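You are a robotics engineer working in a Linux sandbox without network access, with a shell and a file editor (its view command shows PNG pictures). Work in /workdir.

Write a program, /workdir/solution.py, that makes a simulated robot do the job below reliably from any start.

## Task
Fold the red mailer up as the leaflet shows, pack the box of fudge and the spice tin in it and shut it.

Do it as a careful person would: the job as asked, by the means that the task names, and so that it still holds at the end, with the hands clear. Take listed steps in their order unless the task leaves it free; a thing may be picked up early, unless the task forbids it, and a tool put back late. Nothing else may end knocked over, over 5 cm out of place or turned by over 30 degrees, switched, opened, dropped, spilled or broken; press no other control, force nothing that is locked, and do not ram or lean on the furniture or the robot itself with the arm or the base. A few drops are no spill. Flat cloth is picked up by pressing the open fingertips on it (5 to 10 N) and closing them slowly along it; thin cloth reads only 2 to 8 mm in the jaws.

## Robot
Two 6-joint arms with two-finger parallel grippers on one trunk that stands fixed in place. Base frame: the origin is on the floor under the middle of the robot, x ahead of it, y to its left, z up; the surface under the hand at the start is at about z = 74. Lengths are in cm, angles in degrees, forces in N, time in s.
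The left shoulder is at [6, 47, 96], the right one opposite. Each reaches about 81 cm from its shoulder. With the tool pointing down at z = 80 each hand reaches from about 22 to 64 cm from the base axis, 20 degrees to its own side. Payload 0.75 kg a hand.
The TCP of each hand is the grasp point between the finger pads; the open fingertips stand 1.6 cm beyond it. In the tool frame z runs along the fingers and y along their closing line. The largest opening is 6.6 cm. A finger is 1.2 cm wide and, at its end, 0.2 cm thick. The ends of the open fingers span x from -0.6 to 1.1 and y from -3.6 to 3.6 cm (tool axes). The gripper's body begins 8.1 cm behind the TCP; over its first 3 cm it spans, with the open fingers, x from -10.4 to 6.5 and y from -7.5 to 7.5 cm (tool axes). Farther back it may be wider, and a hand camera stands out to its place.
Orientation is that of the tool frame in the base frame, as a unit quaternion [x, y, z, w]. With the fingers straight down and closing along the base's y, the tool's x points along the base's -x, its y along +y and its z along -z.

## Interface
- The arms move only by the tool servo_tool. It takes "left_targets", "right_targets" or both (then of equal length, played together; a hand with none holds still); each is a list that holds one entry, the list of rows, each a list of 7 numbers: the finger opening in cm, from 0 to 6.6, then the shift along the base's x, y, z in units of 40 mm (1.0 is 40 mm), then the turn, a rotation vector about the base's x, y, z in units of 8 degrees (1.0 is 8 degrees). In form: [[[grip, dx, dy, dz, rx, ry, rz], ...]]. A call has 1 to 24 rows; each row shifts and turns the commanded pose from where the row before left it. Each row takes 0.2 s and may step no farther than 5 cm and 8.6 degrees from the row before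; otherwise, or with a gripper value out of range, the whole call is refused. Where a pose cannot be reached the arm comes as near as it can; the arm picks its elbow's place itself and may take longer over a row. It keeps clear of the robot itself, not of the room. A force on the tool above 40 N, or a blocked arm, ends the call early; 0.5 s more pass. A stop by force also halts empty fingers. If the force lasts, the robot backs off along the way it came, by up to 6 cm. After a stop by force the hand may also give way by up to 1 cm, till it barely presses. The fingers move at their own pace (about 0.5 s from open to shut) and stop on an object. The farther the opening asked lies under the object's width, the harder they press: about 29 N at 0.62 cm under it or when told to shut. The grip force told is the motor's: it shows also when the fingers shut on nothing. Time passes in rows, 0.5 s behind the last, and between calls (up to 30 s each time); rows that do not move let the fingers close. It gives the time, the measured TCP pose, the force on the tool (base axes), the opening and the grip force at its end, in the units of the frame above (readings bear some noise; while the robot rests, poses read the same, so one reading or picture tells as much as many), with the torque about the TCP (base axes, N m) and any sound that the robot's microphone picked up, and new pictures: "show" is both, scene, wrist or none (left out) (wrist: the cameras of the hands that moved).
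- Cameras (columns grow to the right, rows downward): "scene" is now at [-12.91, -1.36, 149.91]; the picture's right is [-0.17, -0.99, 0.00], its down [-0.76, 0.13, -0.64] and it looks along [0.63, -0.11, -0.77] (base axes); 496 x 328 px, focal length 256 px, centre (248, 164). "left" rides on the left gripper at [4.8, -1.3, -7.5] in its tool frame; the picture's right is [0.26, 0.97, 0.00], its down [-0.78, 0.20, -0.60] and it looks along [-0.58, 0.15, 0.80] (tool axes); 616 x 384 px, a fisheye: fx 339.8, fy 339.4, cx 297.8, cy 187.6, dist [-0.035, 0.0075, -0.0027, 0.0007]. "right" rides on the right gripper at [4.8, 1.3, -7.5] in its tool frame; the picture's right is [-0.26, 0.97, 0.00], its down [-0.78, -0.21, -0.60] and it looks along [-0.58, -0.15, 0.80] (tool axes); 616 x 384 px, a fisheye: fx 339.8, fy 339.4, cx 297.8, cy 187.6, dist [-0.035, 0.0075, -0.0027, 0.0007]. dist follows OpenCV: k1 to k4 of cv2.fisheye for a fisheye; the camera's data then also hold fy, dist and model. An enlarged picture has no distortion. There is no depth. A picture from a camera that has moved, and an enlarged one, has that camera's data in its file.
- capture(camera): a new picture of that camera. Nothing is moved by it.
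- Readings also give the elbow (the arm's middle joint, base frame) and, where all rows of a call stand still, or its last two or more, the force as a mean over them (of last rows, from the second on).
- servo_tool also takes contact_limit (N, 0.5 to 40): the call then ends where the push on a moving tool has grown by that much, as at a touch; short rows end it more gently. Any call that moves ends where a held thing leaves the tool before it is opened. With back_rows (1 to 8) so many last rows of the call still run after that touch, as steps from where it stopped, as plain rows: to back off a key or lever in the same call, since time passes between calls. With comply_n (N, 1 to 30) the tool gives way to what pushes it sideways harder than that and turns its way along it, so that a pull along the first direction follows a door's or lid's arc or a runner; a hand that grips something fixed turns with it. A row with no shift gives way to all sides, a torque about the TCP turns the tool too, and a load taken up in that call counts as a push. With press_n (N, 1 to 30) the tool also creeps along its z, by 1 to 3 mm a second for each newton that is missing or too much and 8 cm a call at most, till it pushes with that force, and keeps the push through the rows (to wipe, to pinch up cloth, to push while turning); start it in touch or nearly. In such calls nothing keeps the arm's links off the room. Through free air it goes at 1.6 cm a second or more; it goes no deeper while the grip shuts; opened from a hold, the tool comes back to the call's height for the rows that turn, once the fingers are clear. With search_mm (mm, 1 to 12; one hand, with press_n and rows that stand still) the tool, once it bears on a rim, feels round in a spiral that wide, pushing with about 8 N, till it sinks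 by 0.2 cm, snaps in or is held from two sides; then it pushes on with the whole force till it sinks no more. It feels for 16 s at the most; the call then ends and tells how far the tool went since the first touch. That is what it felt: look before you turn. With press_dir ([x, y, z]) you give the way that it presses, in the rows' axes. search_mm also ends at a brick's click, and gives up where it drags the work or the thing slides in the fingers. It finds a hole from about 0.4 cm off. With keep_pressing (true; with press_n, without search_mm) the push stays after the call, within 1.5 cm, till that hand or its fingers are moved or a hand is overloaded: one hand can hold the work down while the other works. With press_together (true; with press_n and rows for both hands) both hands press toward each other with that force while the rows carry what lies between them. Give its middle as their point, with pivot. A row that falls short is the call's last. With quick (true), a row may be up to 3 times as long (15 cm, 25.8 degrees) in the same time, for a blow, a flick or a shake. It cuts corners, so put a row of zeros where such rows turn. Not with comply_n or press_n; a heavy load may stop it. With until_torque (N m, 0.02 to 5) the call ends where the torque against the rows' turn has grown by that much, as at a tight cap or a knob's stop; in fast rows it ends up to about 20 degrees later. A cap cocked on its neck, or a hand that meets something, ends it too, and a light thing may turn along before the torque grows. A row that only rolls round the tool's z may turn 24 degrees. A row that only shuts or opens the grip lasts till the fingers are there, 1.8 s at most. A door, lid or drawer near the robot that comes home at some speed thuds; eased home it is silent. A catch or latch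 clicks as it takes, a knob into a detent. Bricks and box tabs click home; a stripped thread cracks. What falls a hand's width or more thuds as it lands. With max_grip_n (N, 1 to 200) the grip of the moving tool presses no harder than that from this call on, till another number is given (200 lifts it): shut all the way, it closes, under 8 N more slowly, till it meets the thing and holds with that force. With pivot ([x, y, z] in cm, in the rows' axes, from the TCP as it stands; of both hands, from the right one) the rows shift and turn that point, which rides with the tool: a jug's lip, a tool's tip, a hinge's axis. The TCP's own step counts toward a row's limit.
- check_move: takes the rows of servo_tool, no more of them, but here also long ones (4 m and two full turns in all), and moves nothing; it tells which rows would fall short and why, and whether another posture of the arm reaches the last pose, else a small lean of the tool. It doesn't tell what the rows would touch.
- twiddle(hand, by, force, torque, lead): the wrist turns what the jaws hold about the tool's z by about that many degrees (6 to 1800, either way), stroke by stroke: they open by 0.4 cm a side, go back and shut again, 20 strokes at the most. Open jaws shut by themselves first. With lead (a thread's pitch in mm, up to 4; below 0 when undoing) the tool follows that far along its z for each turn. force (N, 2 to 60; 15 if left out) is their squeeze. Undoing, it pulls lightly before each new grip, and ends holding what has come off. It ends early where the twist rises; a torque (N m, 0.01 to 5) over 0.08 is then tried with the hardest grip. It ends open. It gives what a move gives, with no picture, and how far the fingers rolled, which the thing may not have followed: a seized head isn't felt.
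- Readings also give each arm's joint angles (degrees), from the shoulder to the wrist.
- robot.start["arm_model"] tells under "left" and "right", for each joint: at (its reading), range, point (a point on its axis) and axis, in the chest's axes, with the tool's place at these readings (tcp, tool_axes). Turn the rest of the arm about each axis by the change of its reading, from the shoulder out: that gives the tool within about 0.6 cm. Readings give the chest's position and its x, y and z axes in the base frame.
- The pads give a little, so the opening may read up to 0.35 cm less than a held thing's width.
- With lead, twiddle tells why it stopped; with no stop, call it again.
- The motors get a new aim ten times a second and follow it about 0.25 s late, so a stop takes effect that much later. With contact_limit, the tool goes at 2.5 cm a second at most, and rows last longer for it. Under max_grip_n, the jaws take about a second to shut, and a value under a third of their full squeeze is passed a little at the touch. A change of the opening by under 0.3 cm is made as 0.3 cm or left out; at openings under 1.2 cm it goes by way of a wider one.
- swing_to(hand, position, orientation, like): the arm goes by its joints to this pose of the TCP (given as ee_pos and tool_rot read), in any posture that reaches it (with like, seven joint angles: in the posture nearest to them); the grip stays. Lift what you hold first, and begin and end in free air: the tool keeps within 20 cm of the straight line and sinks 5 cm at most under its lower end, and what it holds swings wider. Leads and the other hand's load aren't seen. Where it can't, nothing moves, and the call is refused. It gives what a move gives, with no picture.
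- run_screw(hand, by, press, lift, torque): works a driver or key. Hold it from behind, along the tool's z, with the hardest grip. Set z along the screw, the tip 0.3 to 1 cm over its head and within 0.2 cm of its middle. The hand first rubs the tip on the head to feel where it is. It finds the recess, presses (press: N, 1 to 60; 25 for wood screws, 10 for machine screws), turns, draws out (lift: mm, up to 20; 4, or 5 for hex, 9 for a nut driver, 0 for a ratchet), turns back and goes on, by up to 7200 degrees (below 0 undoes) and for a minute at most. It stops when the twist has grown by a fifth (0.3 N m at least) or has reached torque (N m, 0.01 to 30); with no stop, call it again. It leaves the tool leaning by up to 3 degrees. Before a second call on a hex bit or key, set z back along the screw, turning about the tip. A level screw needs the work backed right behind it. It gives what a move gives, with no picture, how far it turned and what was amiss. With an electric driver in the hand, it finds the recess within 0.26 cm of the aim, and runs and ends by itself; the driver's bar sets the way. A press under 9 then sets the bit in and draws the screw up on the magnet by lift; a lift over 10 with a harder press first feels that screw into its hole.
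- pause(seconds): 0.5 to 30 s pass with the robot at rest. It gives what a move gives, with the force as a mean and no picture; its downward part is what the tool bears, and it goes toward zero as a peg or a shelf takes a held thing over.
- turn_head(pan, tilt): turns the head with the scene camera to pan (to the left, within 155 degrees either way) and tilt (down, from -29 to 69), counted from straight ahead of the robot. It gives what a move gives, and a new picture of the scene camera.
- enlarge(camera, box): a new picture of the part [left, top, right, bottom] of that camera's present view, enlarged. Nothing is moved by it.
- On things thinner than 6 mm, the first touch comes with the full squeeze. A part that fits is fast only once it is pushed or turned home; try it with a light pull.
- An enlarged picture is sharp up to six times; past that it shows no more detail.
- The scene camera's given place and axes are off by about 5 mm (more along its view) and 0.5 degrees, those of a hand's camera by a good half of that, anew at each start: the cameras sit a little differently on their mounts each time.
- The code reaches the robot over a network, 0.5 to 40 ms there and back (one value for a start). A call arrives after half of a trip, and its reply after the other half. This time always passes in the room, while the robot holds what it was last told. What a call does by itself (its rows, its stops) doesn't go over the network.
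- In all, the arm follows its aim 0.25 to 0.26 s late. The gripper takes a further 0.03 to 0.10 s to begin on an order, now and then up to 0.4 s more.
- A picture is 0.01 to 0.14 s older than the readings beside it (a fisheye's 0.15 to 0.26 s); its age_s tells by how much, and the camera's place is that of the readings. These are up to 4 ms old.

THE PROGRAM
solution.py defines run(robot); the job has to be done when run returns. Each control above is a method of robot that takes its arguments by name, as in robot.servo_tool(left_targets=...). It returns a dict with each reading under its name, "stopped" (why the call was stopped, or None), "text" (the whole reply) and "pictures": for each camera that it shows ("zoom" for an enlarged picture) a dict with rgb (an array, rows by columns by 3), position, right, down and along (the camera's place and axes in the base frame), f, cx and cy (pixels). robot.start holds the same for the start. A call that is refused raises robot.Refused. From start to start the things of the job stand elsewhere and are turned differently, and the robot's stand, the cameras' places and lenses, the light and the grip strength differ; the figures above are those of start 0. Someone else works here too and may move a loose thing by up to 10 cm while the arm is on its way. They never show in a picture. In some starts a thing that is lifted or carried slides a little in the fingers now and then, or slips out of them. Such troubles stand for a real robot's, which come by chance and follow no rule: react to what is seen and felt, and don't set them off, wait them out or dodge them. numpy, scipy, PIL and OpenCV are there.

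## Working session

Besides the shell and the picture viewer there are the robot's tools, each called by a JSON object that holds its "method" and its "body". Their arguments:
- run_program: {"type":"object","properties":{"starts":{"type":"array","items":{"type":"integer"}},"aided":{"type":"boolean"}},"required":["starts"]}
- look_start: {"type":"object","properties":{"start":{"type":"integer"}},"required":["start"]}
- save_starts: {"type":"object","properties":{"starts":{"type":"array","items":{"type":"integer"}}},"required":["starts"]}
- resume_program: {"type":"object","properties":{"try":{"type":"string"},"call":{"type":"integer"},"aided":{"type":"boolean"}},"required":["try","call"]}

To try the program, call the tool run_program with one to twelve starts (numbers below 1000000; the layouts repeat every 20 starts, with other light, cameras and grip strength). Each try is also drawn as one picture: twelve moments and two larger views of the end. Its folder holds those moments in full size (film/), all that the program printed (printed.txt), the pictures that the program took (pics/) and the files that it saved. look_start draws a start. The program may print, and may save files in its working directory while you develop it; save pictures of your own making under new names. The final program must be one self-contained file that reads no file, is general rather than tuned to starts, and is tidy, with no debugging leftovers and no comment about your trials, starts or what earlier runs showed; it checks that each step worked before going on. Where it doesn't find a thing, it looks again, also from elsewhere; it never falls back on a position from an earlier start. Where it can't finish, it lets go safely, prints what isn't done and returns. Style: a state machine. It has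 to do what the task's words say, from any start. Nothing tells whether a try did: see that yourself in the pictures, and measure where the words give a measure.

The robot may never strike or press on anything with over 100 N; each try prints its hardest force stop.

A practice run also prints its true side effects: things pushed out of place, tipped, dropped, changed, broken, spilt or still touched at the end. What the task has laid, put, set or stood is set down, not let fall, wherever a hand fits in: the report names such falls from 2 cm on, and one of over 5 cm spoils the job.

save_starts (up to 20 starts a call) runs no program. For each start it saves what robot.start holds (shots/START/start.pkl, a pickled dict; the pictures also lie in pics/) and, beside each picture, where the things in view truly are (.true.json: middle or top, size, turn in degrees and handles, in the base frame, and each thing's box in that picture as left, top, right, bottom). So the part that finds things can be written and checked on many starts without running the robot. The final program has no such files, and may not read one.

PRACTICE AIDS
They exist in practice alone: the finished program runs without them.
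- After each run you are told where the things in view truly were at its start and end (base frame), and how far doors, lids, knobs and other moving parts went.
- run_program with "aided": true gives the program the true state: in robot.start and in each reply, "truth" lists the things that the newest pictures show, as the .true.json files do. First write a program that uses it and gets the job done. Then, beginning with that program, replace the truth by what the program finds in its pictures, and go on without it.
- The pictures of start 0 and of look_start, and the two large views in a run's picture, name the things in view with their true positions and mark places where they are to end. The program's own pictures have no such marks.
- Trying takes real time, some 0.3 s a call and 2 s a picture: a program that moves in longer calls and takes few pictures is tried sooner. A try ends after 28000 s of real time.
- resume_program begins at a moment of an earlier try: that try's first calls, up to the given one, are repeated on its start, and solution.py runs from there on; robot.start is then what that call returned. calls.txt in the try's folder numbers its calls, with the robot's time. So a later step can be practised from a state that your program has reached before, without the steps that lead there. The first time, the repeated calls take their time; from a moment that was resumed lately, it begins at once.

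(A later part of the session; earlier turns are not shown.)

```bash
cd /workdir && cat src/d_sight.py src/e_eyes.py
```

```text
# --------------------------------------------------------------------------
# Finding the blank, the free table and the things to pack
# --------------------------------------------------------------------------
CELL = 0.5
MAP_X, MAP_Y = np.arange(10, 90, CELL), np.arange(-55, 70, CELL)
TABLE_COLOUR = np.array([140.0, 168.0, 152.0])


def is_table(rgb):
    green = rgb[..., 1:2] / (rgb[..., ::2] + 1)
    return ((green > [1.11, 1.045]) & (green < [1.34, 1.35])).all(-1)


def is_cream(rgb):
    return (rgb[..., 0] > 0.93 * rgb[..., 1]) & (rgb[..., 0] < 1.35 * rgb[..., 1]) & (rgb[..., 1] > 100)


def is_blue(rgb):
    return (rgb[..., 2] > 1.22 * rgb[..., 1] + 6) & (rgb[..., 2] > 1.3 * rgb[..., 0])


def shade(rgb):
    """Hue and brightness, on scales that do not depend on the exposure."""
    logs = 100 * np.log(rgb + 8)
    return logs - logs[..., 1:2] * [1.0, 0.6, 1.0]


def top_view(camera, height=0.0):
    """The picture laid out on a level plane over the table, one pixel a map cell; unseen cells are NaN."""
    points = np.stack(np.meshgrid(MAP_X, MAP_Y, [TABLE + height], indexing="ij"), -1)[:, :, 0]
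    ahead = (points - camera["position"]) @ camera["along"] > 1.0
    return np.where(ahead[..., None], sample(camera["image"], project(camera, points)), np.nan)


def stamp(outlines, yaw, radius):
    """Some outlines, turned, as a square of map cells round their origin."""
    half = int(radius / CELL)
    fine = np.zeros((4 * (2 * half + 1),) * 2, np.uint8)
    for outline in outlines:
        cells = (np.array(outline) @ rot_z(yaw)[:2, :2].T / CELL + half + 0.5) * 4 - 0.5
        cv2.fillPoly(fine, [np.round(cells[:, ::-1] * 16).astype(np.int32)], 255, shift=4)
    return cv2.resize(fine, None, fx=0.25, fy=0.25, interpolation=cv2.INTER_AREA).astype("f4") / 255


def grown(cells, by):
    size = 2 * int(round(by / CELL)) + 1
    return cv2.dilate(cells, cv2.getStructuringElement(cv2.MORPH_ELLIPSE, (size, size)))


def overlap(cells, shape):
    """For each place of a stamp on the map, the sum of the cells below it."""
    return cv2.filter2D(np.nan_to_num(cells).astype("f4"), -1, shape, borderType=cv2.BORDER_CONSTANT)


def best_place(yaws, scores):
    """(score, x, y, yaw) at the peak of the maps scores(yaw)."""
    peaks = [(cv2.minMaxLoc(scores(yaw)), yaw) for yaw in yaws]
    (_, score, _, (column, row)), yaw = max(peaks, key=lambda peak: peak[0][1])
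    return score, MAP_X[row], MAP_Y[column], float(yaw)


def find_mailer(camera, mailer, turn):
    """Where on the table the mailer lies, turned by `turn` at most from how it was, or None."""
    view, eye = top_view(camera), camera["position"]
    red, other = is_red(view), is_backdrop(view)

    def scores(yaw):
        corners = Mailer(mailer.x, mailer.y, yaw, mailer.angles).corners()
        shadows = [eye + (points - eye) * (TABLE - eye[2]) / (points[:, 2:] - eye[2]) - mailer.at(0, 0) for points in corners]
        shape = stamp([shadow[:, :2] for shadow in shadows], 0, 36)
        return (overlap(red, 2 * shape - grown(shape, 2.5)) - overlap(other, shape)) / shape.sum()

    yaw = best_place(mailer.yaw + np.arange(-turn, turn + 1, 6), scores)[3]
    score, x, y, yaw = best_place(np.arange(yaw - 4, yaw + 5), scores)
    return Mailer(x, y, wrap(yaw + 90) - 90, mailer.angles) if score > 0.3 else None


def table_gains(picture, blank):
    """Factors that give the table round the blank its usual colour, or None."""
    points, _, normals = blank.edges(picture["position"], blank.silhouette(picture["position"]))
    colours = sample(picture["image"], project(picture, np.array([points + gap * normals for gap in (1.5, 3, 5)]))).reshape(-1, 3)
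    colours = colours[(colours[:, 1] > colours[:, 0]) & (colours[:, 1] > 70) & (colours[:, 1] < 250)]
    return TABLE_COLOUR / np.median(colours, 0) if len(colours) > 40 else None


Goods = namedtuple("Goods", "name outline width height squeeze colour")
FUDGE = Goods("box of fudge", ((4.9, 2.6), (-4.9, 2.6), (-4.9, -2.6), (4.9, -2.6)), 5.2, 1.9, 7.0, is_cream)
TIN = Goods("spice tin", tuple((2.8 * cosd(a), 2.8 * sind(a)) for a in range(0, 360, 10)), 5.6, 1.9, 12.0, is_blue)


class Item:
    """One of the goods, with its middle at p and its axes R; the fingers close along its y."""

    def __init__(self, goods, p, R):
        self.goods, self.p, self.R = goods, np.asarray(p, float), R

    @classmethod
    def lying(cls, goods, x, y, yaw):
        return cls(goods, [x, y, TABLE + goods.height / 2], rot_z(yaw))

    @property
    def yaw(self):
        return np.degrees(np.arctan2(self.R[1, 0], self.R[0, 0]))

    @property
    def corners(self):
        return self.p + np.pad(self.goods.outline, ((0, 0), (0, 1))) @ self.R.T

    def changed(self, x):
        """Shifted by x[:3] and turned by x[3:], both in its own axes."""
        return Item(self.goods, self.p + self.R @ x[:3], self.R @ from_rotvec(x[3:]))

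    def silhouette(self, eye):
        """Points, tangents and outward directions along the outline that an eye above sees, in the item's axes."""
        eye, rim = (eye - self.p) @ self.R, []
        for a, b, normal in outline_edges(self.goods.outline):
            facing = normal @ (eye[:2] - a) > 0
            count = max(1, int(np.linalg.norm(b - a) / 0.3))
            rim += [((*(a + (b - a) * f), self.goods.height * (0.5 - facing)), (*(b - a), 0), (*normal, -1.0 * facing))
                    for f in (np.arange(count) + 0.5) / count]
        return np.swapaxes(np.array(rim), 0, 1)


def find_item(camera, goods, near=None):
    """Where one of the goods lies on the table, or None; near is (x, y, radius) to search in."""
    view = top_view(camera, 0.7 * goods.height)
    like, table = goods.colour(view), is_green(view) | is_red(view)
    x, y, radius = near or (35, 0, 55)
    region = np.hypot(MAP_X[:, None] - x, MAP_Y - y) < radius

    def scores(yaw):
        shape = stamp([goods.outline], yaw, 9)
        ring = grown(shape, 2.5) - grown(shape, 1.0)
        fill = overlap(like, shape) / shape.sum()
        if goods is TIN:
            fill = np.minimum(fill + overlap(view.min(-1) > 130, stamp([np.array(goods.outline) * 0.7], 0, 9)) / shape.sum(), 4 * fill)
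        around = (0.3 * overlap(table, ring) - overlap(like, ring)) / ring.sum()
        return ((fill - overlap(table, shape) / shape.sum() + around) * region).astype("f4")

    score, *place = best_place(range(0, 180, 8) if goods is FUDGE else [0], scores)
    return Item.lying(goods, *place) if score > 0.55 else None


def fit_item(camera, item, doubt):
    """The item moved so that its outline lies on the edges in a picture, or None."""
    x, like = np.zeros(6), item.goods.colour
    pixels = camera["f"] / np.linalg.norm(item.p - camera["position"])
    size = 2 * int(0.17 * pixels) + 1
    camera = {**camera, "image": cv2.morphologyEx(camera["image"], cv2.MORPH_CLOSE, cv2.getStructuringElement(cv2.MORPH_ELLIPSE, (size, size)))}

    def beyond(rgb):
        return (~like(rgb) | (rgb[..., 1] < 120) & (rgb[..., 1] > rgb[..., 0])) & ~(is_hand(rgb) & (rgb[..., 2] > 0.92 * rgb[..., 1])) & ~is_blue(rgb)

    def misfit(y):
        seen = item.changed(y)
        return ((project(camera, seen.p + points[found] @ seen.R.T) - edge) * across).sum(1) / max(0.7, 0.15 * reach * pixels)

    for reach in [r for r in (1.6, 1.1, 0.7, 0.4, 0.25, 0.25) if r <= 1.6 * max(doubt[:3])]:
        seen = item.changed(x)
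        points, tangents, outward = seen.silhouette(camera["position"])
        found, edge, across = find_edges(camera, seen.p + points @ seen.R.T, tangents @ seen.R.T, outward @ seen.R.T, int(np.clip(reach * pixels, 3, 60)),
                                         like, beyond, shade)
        if len(found) < 0.25 * len(points):
            return None
        x, _, errors = robust_fit(misfit, x, np.maximum(doubt, 1e-3), (1.5,))
    return item.changed(x) if np.median(np.abs(errors)) < 1.6 else None


def footprint(outlines):
    """The map cells below some outlines."""
    cells = np.zeros((len(MAP_X), len(MAP_Y)), np.uint8)
    for outline in outlines:
        cv2.fillPoly(cells, [np.round((np.asarray(outline)[:, 1::-1] - [MAP_Y[0], MAP_X[0]]) / CELL).astype(np.int32)], 1)
    return cells


class Distances:
    """How far places lie outside some map cells; below 0 inside them."""

    def __init__(self, cells):
        outside, inside = (cv2.distanceTransform(np.pad(part.astype(np.uint8), 1, constant_values=edge), cv2.DIST_L2, 5)[1:-1, 1:-1]
                           for part, edge in ((cells == 0, 1), (cells > 0, 0)))
        self.values = CELL * np.minimum(outside - inside, 200)

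    def __call__(self, points):
        cells = np.round((np.asarray(points)[..., :2] - [MAP_X[0], MAP_Y[0]]) / CELL).astype(int)
        return self.values[tuple(np.moveaxis(np.clip(cells, 0, np.array(self.values.shape) - 1), -1, 0))]


class Room:
    """The table top, and the things on it that must be left alone."""

    def __init__(self, camera, blank, items):
        view, below = top_view(camera), footprint(blank.corners())
        own = (grown(below, 1.0) | grown(footprint([item.corners for item in items]), 2.5)) > 0
        table = cv2.morphologyEx((is_table(view) | own).astype(np.uint8), cv2.MORPH_OPEN, np.ones((5, 5), np.uint8))
        labels = cv2.connectedComponents(table, connectivity=4)[1]
        table = (labels == np.bincount(labels[below > 0]).argmax()) & is_table(view) | (below > 0) & is_red(view)
        self.past_edge = Distances(cv2.fillConvexPoly(np.zeros_like(below), cv2.convexHull(cv2.findNonZero(table.astype(np.uint8))), 1))
        other = ~(is_green(view) & (view[..., 1] > 1.1 * view[..., 0]) | own)
        things = other & ((self.past_edge.values < -1.0) | (view[..., 1] > 140) & (MAP_X[:, None] > 50))
        self.to_things = Distances(grown(cv2.morphologyEx(things.astype(np.uint8), cv2.MORPH_OPEN, np.ones((7, 7), np.uint8)), 1.0) & other)

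    def gap(self, points):
        """How far some points keep from the things on the table."""
        return float((self.to_things(points) + 0.15 * np.clip(points[:, 2] - TABLE, 0, 15)).min()) - CELL / 2


class Eyes:
    """The cameras, with their errors taken out."""

    def __init__(self, rig):
        self.rig = rig
        self.head = None
        self.shift = np.zeros(6)
        self.gains = dict.fromkeys(("scene", *HANDS), 1.0)

    def turn_head(self, pan, tilt):
        self.head, self.shift = smoothed(self.rig.call("turn_head", pan=pan, tilt=tilt)["pictures"]["scene"]), np.zeros(6)
        return self.head

    def scene(self):
        return shifted(smoothed(self.rig.call("capture", camera="scene")["pictures"]["scene"], self.gains["scene"]), self.shift)

    def zoom(self, centre, radius):
        """An enlarged picture round a point."""
        camera, (rows, columns) = shifted(self.head, self.shift), self.head["rgb"].shape[:2]
        x, y = project(camera, centre)
        r = camera["f"] * radius / ((centre - camera["position"]) @ camera["along"])
        box = [max(0, x - 1.5 * r), max(0, y - r), min(columns, x + 1.5 * r), min(rows, y + r)]
        picture = self.rig.call("enlarge", camera="scene", box=[int(round(b)) for b in box])["pictures"]["zoom"]
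        return shifted(smoothed(picture, self.gains["scene"]), self.shift)

    def hand(self, hand):
        picture = smoothed(self.rig.call("capture", camera=hand)["pictures"][hand], self.gains[hand])
        return self.rig[hand].camera(picture, self.rig[hand].q)

    def calibrate(self, blank, aside):
        """Look at the flat blank from several sides with both hands, which end at the poses `aside`; returns where it lies."""
        rig, centre = self.rig, blank.at(0, 2)
        self.shift, self.gains, views = np.zeros(6), dict.fromkeys(self.gains, 1.0), []
        for roll, inward, ahead, height in ((0, 0, 0, 90), (55, 0, 10, 86), (55, 25, -10, 88), (-35, 10, -15, 85), (-35, -15, 15, 89)):
            goals = {}
            for hand in HANDS:
                s = -MIRROR[hand]
                R = rot_x(-s * inward) @ rot_y(ahead) @ rot_z(-s * roll) @ tool_frame(-UP, [0, 1, 0])
                p = np.array([centre[0] - 1 - 3 * (roll < 0), centre[1] + s * (16 if roll > 0 else 12), height])
                for _ in range(30):
                    if rig[hand].can_reach([(p, R, OPEN)], 6):
                        break
                    p = p + unit((np.array([36, 26 * s, height]) - p))
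                goals[hand] = (p, R, OPEN)
            rig.travel(goals, settle=2, show="wrist")
            views += [(hand, rig[hand].q.copy(), smoothed(rig.reply["pictures"][hand])) for hand in HANDS]
        rig.travel(aside)
        views.append(("scene", None, self.zoom(blank.at(0, 7), 24)))
        blank, self.shift, good = calibrate(rig, views, blank)
        print("   calibration", good)
        if min(good["left"], good["right"]) < 3 or not good["scene"]:
            raise Trouble("could not calibrate the cameras on the blank")
        for name in self.gains:
            gains = [table_gains(picture if name == "scene" else rig[name].camera(picture, q), blank) for own, q, picture in views if own == name]
            self.gains[name] = np.median([g for g in gains if g is not None] or [np.ones(3)], 0)
        return blank

    def follow_mailer(self, mailer, hands, slack, loose):
        """Where the mailer is now; each hand that looks also corrects its own place."""
        cameras = [self.zoom(mailer.at(0, 5, 2), 20)] + [self.hand(hand) for hand in hands]
        if mismatch(mailer, cameras[0]) > 0.12:
            print("   mismatch", f1(mismatch(mailer, cameras[0]), 2))
            found = find_mailer(self.scene(), mailer, 36)
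            if found is None:
                raise Trouble("lost sight of the mailer")
            if mismatch(found, cameras[0]) < mismatch(mailer, cameras[0]) - 0.04:
                mailer, slack, cameras[0] = found, 1.2, self.zoom(found.at(0, 5, 2), 20)
        for name, doubt in loose.items():
            if doubt > 6:
                mailer = scan(mailer, cameras, name, 2.5 * doubt)
        doubts = [[0.03] * 6] + [[0.2] * 3 + [0.15] * 3] * len(hands)
        mailer, shifts, counts = track(mailer, cameras, doubts, slack, {name: min(doubt, 6) for name, doubt in loose.items()})
        for hand, camera, shift, count in zip(hands, cameras[1:], shifts[1:], counts[1:]):
            arm = self.rig[hand]
            if count >= 25:
                arm.base = arm.base + shift[:3] + np.cross(np.radians(shift[3:]), arm.tips - camera["position"])
        self.last = (shifts, counts, mismatch(mailer, cameras[0]))
        return mailer
```

```bash
cd /workdir && cat src/h_moves.py
```

```text
# --------------------------------------------------------------------------
# Moves on the mailer
# --------------------------------------------------------------------------
HAND_OF = {"L": "left", "R": "right"}
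OTHER = {"left": "right", "right": "left", "L": "R", "R": "L"}
WORK_PLACE = (36.8, 5.5, -90.0)
HOLD = 21
EAR_WALL = 85.0

Fold = namedtuple("Fold", "name hinge out length camera lean opening force")


SWEEP = ((4.0, -2.8, 1.5), (4.0, -0.8, 2.0), (3.9, 0.8, 3.6), (3.2, 2.2, 5.0), (1.8, 3.3, 5.0), (0.2, 3.6, 5.0),
         (-1.4, 3.1, 5.0), (-2.4, 2.2, 3.6), (-2.9, 1.2, 2.0), (-2.9, 0.3, SHUT))


def sweep_round(crease, out, ahead, R, steps=SWEEP):
    """Poses in which one finger sweeps a panel round its crease, from `out` through `ahead`, and pinches it flat."""
    return [tips_at(crease + a * out + b * ahead, R, opening, ahead) for a, b, opening in steps]


def toward_shoulder(hand, point):
    return unit((SHOULDER[hand] - point) * [1, 1, 0])


class Moves:
    """What the hands can do to the mailer."""

    def __init__(self, rig):
        self.rig = rig
        self.eyes = Eyes(rig)
        self.mailer = None

    def look(self, *hands, slack=0.8, loose=None):
        self.mailer = self.eyes.follow_mailer(self.mailer, hands, slack, loose)
        return self.mailer

    def rest_pose(self, hand):
        s = -MIRROR[hand]
        return np.array([31.0, 5.0 + 27.0 * s, 95.0]), hand_frame([0, 0, 0], [1, 0, 0], [0, -s, 0]), self.rig[hand].grip

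    def rise(self, *hands, height=84.0):
        """Straight up until the fingertips are at a height."""
        low = [hand for hand in hands if self.rig[hand].tips[2] < height - 0.5]
        if low:
            self.rig.follow({hand: through([self.rig[hand].pose, moved(self.rig[hand].pose, UP * (height - self.rig[hand].tips[2]))], 2.5)
                             for hand in low}, free=True)

    def room(self, pose, other):
        """How far a hand keeps from the other hand, the robot's platform and the mailer."""
        return min(hands_gap(pose, other), platform_gap(pose), self.mailer.clearance([pose]))

    def route(self, hand, goal, other=None):
        """A way through free air, straight by the joints or round by some roomy poses."""
        arm, other = self.rig[hand], other or self.rig[OTHER[hand]].pose
        start = arm.target
        need = min(1.5, self.room(start, other) - 0.3, self.room(goal, other) - 0.3)
        floor = min((p + R @ TIP)[2] for p, R, _ in (start, goal)) - 1.5
        aside = np.array([-1.0, -7.0 * MIRROR[hand], 3.0])
        rest = self.rest_pose(hand)
        for stops in ([], [moved(start, 4 * UP)], [moved(goal, 4 * UP)], [moved(start, aside)], [moved(goal, aside)],
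                      [moved(start, aside), moved(goal, aside)], [moved(start, 2 * aside), moved(goal, 2 * aside)],
                      [moved(start, aside), rest, moved(goal, aside)], [moved(start, 8 * UP), rest, moved(goal, 8 * UP)]):
            if arm.can_reach(stops):
                poses = [start, *stops, goal]
                way = [pose for a, b in zip(poses, poses[1:]) for pose in arm.joint_way(b, a)]
                if all(self.room(pose, other) > need and (pose[0] + pose[1] @ TIP)[2] > floor for pose in way):
                    return way
        raise Trouble(f"found no free way for the {hand} hand")

    def travel(self, goals):
        """Move hands through free air, together where their ways keep apart."""
        if len(goals) == 2:
            try:
                ways = {hand: self.route(hand, goals[hand], goals[OTHER[hand]]) for hand in HANDS}
                if min(hands_gap(*[way[min(k, len(way) - 1)] for way in ways.values()]) for k in range(max(map(len, ways.values())))) > 2:
                    self.rig.follow(ways, free=True)
                    return
            except Trouble:
                pass
        for hand in sorted(goals, key=lambda hand: -hands_gap(goals[hand], self.rig[OTHER[hand]].pose)):
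            self.rig.follow({hand: self.route(hand, goals[hand])}, free=True)

    def withdraw(self, *hands):
        self.rise(*hands)
        self.travel({hand: self.rest_pose(hand) for hand in hands})

    def come_down(self, poses, above=0.7, height=83.0):
        """Bring hands from above to a little over some poses."""
        self.travel({hand: moved(pose, UP * max(above + 1, height - (pose[0] + pose[1] @ TIP)[2])) for hand, pose in poses.items()})
        self.rig.follow({hand: through([self.rig[hand].target, moved(pose, UP * (above + 1))], 2.5) for hand, pose in poses.items()}, free=True)
        self.rig.follow({hand: through([self.rig[hand].target, moved(pose, UP * above)], 0.6) for hand, pose in poses.items()}, free=True)

    def push_down(self, hand, force, **options):
        """Push straight down; the soft arm needs a command that slants toward its shoulder for that."""
        self.rig.press(hand, force, unit(-UP + 0.3 * toward_shoulder(hand, self.rig[hand].tips)), **options)

    def touch(self, hand, height=CARD):
        """Lower the fingertips onto a surface of known height, and correct the hand's own height by that."""
        arm = self.rig[hand]
        self.push_down(hand, 4)
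        R = arm.pose[1]
        lowest = arm.tips[2] - 0.5 * abs(R[2, 0]) - (arm.width / 2 + 0.1) * abs(R[2, 1])
        print("   touch", hand, f1(TABLE + height - lowest, 2))
        arm.base[2] += np.clip(TABLE + height - lowest, -0.8, 0.8)

    def bear_down(self, hand, force, keep=False, height=CARD):
        self.touch(hand, height)
        self.push_down(hand, force, **({"keep_pressing": True} if keep else {}))

    def frame(self, lean, closing, camera):
        """Tool axes from level vectors in the mailer's axes."""
        return hand_frame(*(self.mailer.axes @ [*vector, 0.0] for vector in (lean, closing, camera)))

    def hold_base(self, hand, spot, R):
        """Pin the base to the table with shut fingers."""
        self.come_down({hand: tips_at(self.mailer.at(*spot, CARD), R)}, above=0.5)
        self.bear_down(hand, HOLD, keep=True)

    def slide_blank(self, goal):
        """Slide the flat blank toward a place with a fingertip of each hand on it."""
        m = self.mailer
        turn = wrap(goal.yaw - m.yaw)
        count = int(np.ceil(max(np.hypot(goal.x - m.x, goal.y - m.y) / 0.8, abs(turn) / 2.0, 1)))
        places = [Mailer(m.x + (goal.x - m.x) * f, m.y + (goal.y - m.y) * f, m.yaw + turn * f) for f in np.linspace(0, 1, count + 1)]
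        spots = [(0, 0), (0, 17), (0, 25)] + [(s * u, v) for s in (-1, 1) for u, v in ((12, 0), (19, 0), (5, 0), (10.5, 17.5))]

        def way(hand, spot, lean):
            out = []
            for place in places:
                point = place.at(*spot, CARD)
                back = toward_shoulder(hand, point)
                out.append(tips_at(point, hand_frame(lean * back, np.cross(UP, back), back)))
            return out

        options = {hand: [] for hand in HANDS}
        for hand in HANDS:
            for spot in spots:
                for lean in (0, 15, 30):
                    poses = way(hand, spot, lean)
                    if self.rig[hand].can_reach(poses[::4] + [poses[-1], moved(poses[0], 8 * UP), moved(poses[-1], 8 * UP)], 5):
                        options[hand].append((spot, lean, poses))
                        break
        pairs = [(min(np.hypot(*np.subtract(a[0], b[0])), 32) - 0.1 * (a[1] + b[1]), a[2], b[2])
                 for a in options["left"] for b in options["right"]
                 if min(hands_gap(a[2][k], b[2][k]) for k in (0, count // 2, count)) > 2.5 and a[2][0][0][1] > b[2][0][0][1]]
        if not pairs:
            raise Trouble("found no way to slide the blank")
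        ways = dict(zip(HANDS, max(pairs, key=lambda pair: pair[0])[1:]))
        self.come_down({hand: ways[hand][0] for hand in HANDS}, above=0.5)
        for hand in HANDS:
            self.bear_down(hand, 9)
        depth = {hand: self.rig[hand].tips[2] - TABLE - CARD for hand in HANDS}
        ways = {hand: [moved(pose, UP * depth[hand]) for pose in ways[hand][1:]] for hand in HANDS}
        for _ in range(4):
            self.rig.follow(ways, settle=1, press_n=9, press_dir=[0.0, 0.0, -1.0])
            self.note("sliding")
            if max(np.linalg.norm((ways[hand][-1][0] - self.rig[hand].pose[0])[:2]) for hand in HANDS) < 0.3:
                break
            ways = {hand: through([self.rig[hand].pose, ways[hand][-1]], 0.5) for hand in HANDS}
        self.rise(*HANDS)

    def finger_at(self, fold, angle, gap=0.0, depth=0.0):
        """The pose whose outer finger bears on a panel that stands at an angle.

        The fingertip reaches past the panel's edge by depth; gap keeps the pad away from the panel.
        """
        m = self.mailer
        out, R = m.axes @ [*fold.out, 0.0], self.frame(fold.lean, fold.out, fold.camera)
        along, face = out * cosd(angle) + UP * sind(angle), out * sind(angle) - UP * cosd(angle)
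        point = m.at(*fold.hinge, CARD / 2) + fold.length * along + CARD / 2 * face
        if angle < 90 - np.dot(fold.lean, fold.out):
            point = point + depth * R[:, 2] + gap * out
        else:
            point = point - depth * along + gap * face
        return tips_at(point, R, fold.opening, out)

    def edge_angle(self, fold):
        """How steeply the line from a crease to the free edge beyond it rises."""
        R, t = self.mailer.panel_poses()[fold.name]
        edge = R @ [*(np.array(fold.hinge) + fold.length * np.array(fold.out)), 0.0] + t - self.mailer.at(*fold.hinge, CARD / 2)
        return np.degrees(np.arctan2(edge[2], edge @ self.mailer.axes @ [*fold.out, 0.0]))

    def lift_edge(self, hand, fold, last, force):
        """Press a pad against a panel's edge and rise with it to an angle; says whether the edge came along."""
        arm, first = self.rig[hand], max(0.0, self.edge_angle(fold))
        inward, clear = -self.mailer.axes @ [*fold.out, 0.0], fold.length * sind(first)
        contact = self.finger_at(fold, first, 0.0, min(1.2, clear - 0.3))
        self.rig.line(hand, moved(contact, 0.5 * UP - 0.7 * inward), moved(contact, 0.1 * UP - 0.4 * inward), step=0.5, free=True)
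        if clear < 0.9:
            self.rig.press(hand, 3.0, -UP, rows=9)
        level = arm.pose[0][2]

        def drawn_in(height):
            return fold.length * cosd(first) - np.sqrt(fold.length**2 - min(clear + height, 0.95 * fold.length) ** 2)

        self.rig.nudge(hand, ((contact[0] - arm.pose[0]) @ inward + force / 8) * inward)
        for _ in range(24):
            risen, felt = arm.pose[0][2] - level, -arm.force @ inward
            print(f"      risen {risen:.2f} ahead {(arm.pose[0] - contact[0]) @ inward - drawn_in(risen):.2f} F {f1(arm.force,0)}")
            if (arm.pose[0] - contact[0]) @ inward > drawn_in(risen) + 1.5 + min(1.2, clear):
                break
            if clear + risen > fold.length * sind(last) - 0.2:
                self.note("lifted")
                return True
            step = (0.5 if risen < 1.5 else 0.8) * (felt > 0.8 * force - 1)
            follow = drawn_in(risen + step) - drawn_in(risen)
            self.rig.nudge(hand, step * UP + (follow + np.clip((force - felt) / 12, -0.3, 0.5)) * inward)
        self.note("slipped")
        return False

    def let_edge_go(self, hand, fold):
        out = self.mailer.axes @ [*fold.out, 0.0]
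        arm = self.rig[hand]
        self.rig.line(hand, moved(arm.pose, ((self.finger_at(fold, 0, 1.6)[0] - arm.pose[0]) @ out) * out), step=0.8, free=True)
        self.note("let go")

    def pry(self, hand, fold):
        """Bend a flat panel up just enough for a pad to get below its edge."""
        for _ in range(5):
            if fold.length * sind(self.edge_angle(fold)) > 0.9:
                return
            if self.rig[hand].tips[2] > TABLE + 6:
                self.come_down({hand: self.finger_at(fold, 0.0, 0.8)}, above=1.5)
            self.look(hand)
            self.lift_edge(hand, fold, 40, fold.force)
            self.let_edge_go(hand, fold)
        raise Trouble(f"could not lift the {fold.name}")

    def get_under(self, hand, fold, angle=48):
        """Raise a pried panel on a pad."""
        for _ in range(3):
            self.rig.line(hand, moved(self.finger_at(fold, self.edge_angle(fold), 1.0), 0.5 * UP), step=1.5, free=True)
            self.look(hand)
            if self.lift_edge(hand, fold, angle, 4.5):
                return
            self.let_edge_go(hand, fold)
        raise Trouble(f"could not get under the {fold.name}")

    def lead(self, hand, fold, angle):
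        """Push a raised panel on over its crease."""
        depth = min(1.3, fold.length * sind(55) - (self.rig[hand].pose[0] - self.finger_at(fold, 0)[0])[2])
        self.rig.follow({hand: [self.finger_at(fold, a, 0.0, np.interp(a, [55, 80], [max(0.6, depth), 1.3]))
                                for a in (*range(57, int(angle) - 3, 6), angle)]}, settle=2)
        self.note("led")

    def crease(self, hand, fold, angle, seconds):
        """Fold a flat panel well over, hold it there so that the crease sets, and let it come back."""
        self.pry(hand, fold)
        self.get_under(hand, fold)
        self.lead(hand, fold, angle)
        self.rig.call("pause", seconds=seconds)
        self.note("held")
        rest = 0.6 * (angle - 13)
        self.rig.follow({hand: [self.finger_at(fold, a, gap, 1.3) for a, gap in
                                [(a, 0.0) for a in np.arange(angle - 10, rest, -14)] + [(rest, 0.6), (rest, 1.2)]]}, free=True)
        self.rise(hand, height=TABLE + max(10.0, fold.length + 2))

    def side_point(self, side, outer, top, inner, reach, gap=0.0):
        """A point on the outside of a side's inner wall, `reach` from its crease."""
        total = outer + top + inner
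        links = ((6.5, outer), (0.69, outer + top), (reach, total), (CARD / 2 + gap, total - 90))
        out, height = sum(length * np.array([cosd(angle), sind(angle)]) for length, angle in links)
        return self.mailer.at(SIDES[side] * (8.83 + out), -0.5, CARD / 2 + height)

    def side_push(self, side, outer, top, inner, depth, gap=0.0, opening=4.6):
        """The pose whose outer finger bears on a side's edge, or on its face once that is steep enough."""
        s, total = SIDES[side], outer + top + inner
        lean = np.interp(outer, [0, 60], [9, 16])
        R = self.frame((s * lean, np.interp(outer, [0, 50], [-3, -9])), (1, 0), (0, 1))
        out = s * self.mailer.axes[:, 0]
        if total < 90 - lean:
            point = self.side_point(side, outer, top, inner, 6.26) + depth * R[:, 2] + gap * out
        else:
            point = self.side_point(side, outer, top, inner, 6.26 - depth, gap)
        return tips_at(point, R, opening, out)

    def raise_side(self, side):
        """Bend a side up against the ears and fold the strip at its top over, so that both creases set."""
        s, hand = SIDES[side], HAND_OF[side]
        fold = Fold("inner " + side, (s * 15.33, -0.5), (s, 0), 6.95, (0, 1), (9 * s, -3), 4.6, 10)
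        self.pry(hand, fold)
        self.get_under(hand, fold, 40)
        self.rig.follow({hand: [self.side_push(side, a, 10, np.interp(a, [30, 70], [38, 33]), np.interp(a, [3, 45], [1.0, 2.0]))
                                for a in np.arange(3, 60, 3)]})
        self.rig.follow({hand: [self.side_push(side, a, np.interp(a, [60, 90], [10, 7]), np.interp(a, [60, 90], [33, 22]),
                                               np.interp(a, [60, 88], [2.2, 5.1]), 0.0, np.interp(a, [60, 80], [4.6, OPEN]))
                                for a in np.arange(60, 91, 2)]})
        self.note("raised")
        for tops in (np.arange(12, 45, 6), np.arange(48, 75, 6), np.arange(78, 103, 6)):
            self.rig.follow({hand: [self.side_push(side, 92, top, 34, 5.1, -0.15, OPEN) for top in tops]})
            self.note("top")
        self.rig.call("pause", seconds=5)
        self.note("held", [hand])
        self.rig.follow({hand: [self.side_push(side, *angles, 5.1, gap, OPEN) for *angles, gap in
                                ((88, 88, 24, 0), (82, 76, 20, 0), (76, 66, 18, 0), (70, 58, 16, 0), (62, 52, 15, 0), (54, 50, 14, 0), (48, 48, 13, 0.8))]}, free=True)
        self.rise(hand, height=90.0)
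        self.note("side raised")

    def ear_sweep(self, side, camera, lean):
        """Poses that sweep a front ear round with one finger and end pinching it to the standing wall."""
        m, s = self.mailer, SIDES[side]
        _, V, _ = m.axes.T
        up, inward = UP * sind(EAR_WALL) - V * cosd(EAR_WALL), V * sind(EAR_WALL) + UP * cosd(EAR_WALL)
        R = from_rotvec((90 - EAR_WALL) * m.axes[:, 0]) @ self.frame((s * lean, 0), (0, 1), (s * camera, 0))
        return sweep_round(m.at(s * 8.48, -5.4, CARD / 2) + 3.0 * up, s * m.axes[:, 0], inward, R)

    def plan_front_ears(self):
        """A posture for each hand in which both reach their sweeps and keep apart."""
        options = {}
        for side, hand in HAND_OF.items():
            postures = [(-1, lean) for lean in (15, 8, 22, 0, 30)] + [(1, lean) for lean in (22, 30, 15, 36)]
            options[side] = [posture for posture in postures for sweep in [self.ear_sweep(side, *posture)]
                             if self.rig[hand].can_reach(sweep + [moved(sweep[0], 7 * UP), moved(sweep[-1], 7 * UP)], 4)]
        for _, left, right in sorted((i + k, a, b) for i, a in enumerate(options["L"]) for k, b in enumerate(options["R"])):
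            a, b = self.ear_sweep("L", *left), self.ear_sweep("R", *right)
            if min(hands_gap(moved(x, height * UP), y) for own, other in ((a, b), (b, a)) for x, y in [(own[-2], other[-1])] for height in (0, 3, 7)) > 1.0:
                return {"L": left, "R": right}
        raise Trouble("found no way to fold the front ears")

    def pinch_front_wall(self, side, posture):
        """Take hold of the standing front wall and keep it nearly upright."""
        hand, V = HAND_OF[side], self.mailer.axes[:, 1]
        hold = moved(self.ear_sweep(side, *posture)[-1], -0.3 * V)
        self.come_down({hand: moved(hold, -1.0 * V, 5.0)}, above=0.0)
        self.rig.line(hand, moved(hold, 0, 1.5), hold, step=0.5, settle=4)

    def fold_front_ear(self, side, posture):
        hand, sweep = HAND_OF[side], self.ear_sweep(side, *posture)
        self.come_down({hand: sweep[0]}, above=0.0)
        for part in (sweep[:4], sweep[3:7], sweep[6:9]):
            self.rig.follow({hand: through(part, 0.8)})
            self.note("sweep")
        self.rig.line(hand, sweep[-1], step=0.5, settle=4)
        self.note("pinched")

    def carry(self, hands, goal):
        """Slide the mailer to a place with the hands that hold it."""
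        m, turn = self.mailer, wrap(goal.yaw - self.mailer.yaw)
        count = int(np.ceil(max(np.hypot(goal.x - m.x, goal.y - m.y) / 0.6, abs(turn) / 2.0, 1)))
        places = [m.changed(f * np.array([goal.x - m.x, goal.y - m.y, turn])) for f in np.arange(1, count + 1) / count]
        self.rig.follow({hand: [(place.at(0, 0) + place.axes @ m.axes.T @ (p - m.at(0, 0)), place.axes @ m.axes.T @ R, opening) for place in places]
                         for hand in hands for p, R, opening in [self.rig[hand].target]}, settle=2)
        self.mailer = places[-1]

    def release_front_wall(self, side, posture):
        hand, sweep = HAND_OF[side], self.ear_sweep(side, *posture)
        self.rig.line(hand, sweep[-2], moved(sweep[-2], 2.0 * self.mailer.axes[:, 1], OPEN), step=0.7, free=True)
        self.rise(hand)

    def back_ear_pinch(self, side, spot, lean, opening=SHUT):
        """The pose with a spot of a back ear between the fingertips; spot counts up the wall and away from it."""
        angle = self.mailer.angles["back"]
        along, height = rot_z(angle)[:2, :2] @ spot
        point = self.mailer.at(SIDES[side] * 8.48, 5.4 + along, CARD / 2 + height)
        return tips_at(point, self.frame((0, lean), (1, 0), (0, -SIDES[side])), opening)

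    def pinch_back_ears(self, pinches):
        """pinches: for each side, the spot and the hand's lean."""
        poses = {HAND_OF[side]: self.back_ear_pinch(side, *pinch) for side, pinch in pinches.items()}
        self.come_down({hand: moved(pose, -0.6 * MIRROR[hand] * self.mailer.axes[:, 0], 3.2) for hand, pose in poses.items()}, above=0.0, height=84.0)
        self.rig.follow({hand: through([self.rig[hand].target, pose], 0.2) for hand, pose in poses.items()}, settle=3)
        self.note("ears pinched")

    def turn_back_wall(self, hands, goal, within, limit):
        """Turn the back wall up by pinched ears until it is seen at an angle; the table keeps the base from turning along."""
        m, turned = self.mailer, 0.0
        poses, hinge = {hand: self.rig[hand].target for hand in hands}, m.at(0, 5.4, CARD / 2)
        for _ in range(4):
            lack = goal - self.mailer.angles["back"]
            if abs(lack) < within:
                return
            step = min(lack, limit - turned)
            turns = [from_rotvec(a * m.axes[:, 0]) for a in turned + np.linspace(0, step, 2 + int(abs(step) / 3))[1:]]
            self.rig.follow({hand: [(hinge + turn @ (p - hinge), turn @ R, SHUT) for turn in turns] for hand, (p, R, _) in poses.items()}, settle=1)
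            turned += step
            self.mailer.angles["back"] = goal - 2
            self.note("back wall")
            self.look(loose={"back": 12})
        raise Trouble("could not raise the back wall")

    def raise_back_wall(self):
        """Both hands turn the back wall part of the way; the left one ends the turn while the right one holds the base."""
        self.pinch_back_ears({"L": ((1.8, 3.2), 15), "R": ((1.8, 3.2), 5)})
        self.turn_back_wall(HANDS, 37, 8, 38)
        self.let_go("left", height=84.0)
        self.pinch_back_ears({"L": ((3.2, 3.1), 30)})
        self.let_go("right", height=84.0)
        self.come_down({"right": self.astride("R", CARD, 3.0, 0.4)}, above=0.5)
        self.rig.press("right", 5)
        self.rig.press("right", 18, keep_pressing=True)
        self.note("astride")
        self.turn_back_wall(["left"], 89, 1.3, 64)

    def let_go(self, hand, opening=2.4, height=88.0):
        if self.rig[hand].force[2] > 12:
            self.push_down(hand, 3)
        self.rig.follow({hand: [moved(self.rig[hand].target, 0, opening)]}, settle=3, max_grip_n=200)
        self.rise(hand, height=height)

    def astride(self, side, height, opening, inward=0.0):
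        """The pose with a finger on each side of the line where a side's ears stand."""
        return tips_at(self.mailer.at(SIDES[side] * (8.48 - inward), 1.5, height), self.frame((0, -18), (1, 0), (0, 1)), opening)

    def clamp_ears(self, side):
        """Pinch the ears of one side with the fingertips pressed on the base: that holds the mailer and its back wall."""
        hand = HAND_OF[side]
        self.rig.line(hand, moved(self.rig[hand].pose, 1.2 * UP), self.astride(side, 1.2, 1.2), self.astride(side, 0.8, 1.2), step=0.4, free=True)
        self.note("straddling")
        self.clamp(hand)

    def clamp(self, hand):
        self.push_down(hand, 6)
        self.rig[hand].grip = SHUT
        self.push_down(hand, 18, rows=10, keep_pressing=True, max_grip_n=200)

    def roll_side(self, side):
        """Push a creased side upright, roll its inner wall over the ears and pinch it home."""
        s, hand = SIDES[side], HAND_OF[side]
        out = s * self.mailer.axes[:, 0]

        def at(outer, top, inner, reach, lean, opening=None, gap=0.0):
            point = self.side_point(side, outer, top, inner, reach, gap)
            opening = opening or (self.mailer.at(s * 9.1, 0) - point) @ out / cosd(lean)
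            return tips_at(point, self.frame((s * lean, -9), (1, 0), (0, 1)), opening, -out)

        def low(opening, lean=2):
            return tips_at(self.mailer.at(s * 9.05, -0.5, 0.75), self.frame((s * lean, -9), (1, 0), (0, 1)), opening, out)

        self.come_down({hand: at(50, 50, 15, 3.0, 18, OPEN, 2.5)}, above=0.0, height=88.0)
        self.rig.line(hand, *[at(*angles, 3.0, 18, OPEN, 0.3) for angles in ((50, 50, 15), (65, 54, 18), (78, 58, 21), (91, 62, 23))], step=0.5)
        self.rig.line(hand, at(91, 70, 25, 3.0, 18), at(91, 86, 32, 3.3, 16), step=0.4)
        self.note("closed in")
        self.rig.line(hand, at(91, 93, 41, 4.0, 12), at(91, 95, 50, 5.2, 6), low(4.2), step=0.4)
        self.note("down")
        self.touch(hand)
        heard = self.rig.clicks
        for opening in (2.6, 1.8, 1.2):
            self.rig.line(hand, low(opening), step=0.1)
            self.note("closing")
        self.seat_wall(side, heard)

    def seat_wall(self, side, heard):
        """Drag a rolled inner wall down between the pads till its tabs click."""
        hand = HAND_OF[side]
        rig, arm = self.rig, self.rig[hand]
        for squeeze in (8, 12, 16, 6, 12):
            if rig.clicks > heard:
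                break
            rig.line(hand, moved(arm.pose, 0, 1.4), moved(arm.pose, (TABLE + 2.2 - arm.tips[2]) * UP, 1.4), step=0.4)
            self.note("up")
            rig.follow({hand: [moved(arm.target, 0, SHUT)]}, settle=6, max_grip_n=squeeze)
            self.note("squeezed")
            rig.line(hand, moved(arm.target, (1.4 + 0.07 * squeeze) * (0.2 * toward_shoulder(hand, arm.tips) - UP)), step=0.3)
            self.note("dragged")
        if rig.clicks == heard:
            raise Trouble(f"the tabs of the {hand} wall did not click")
```

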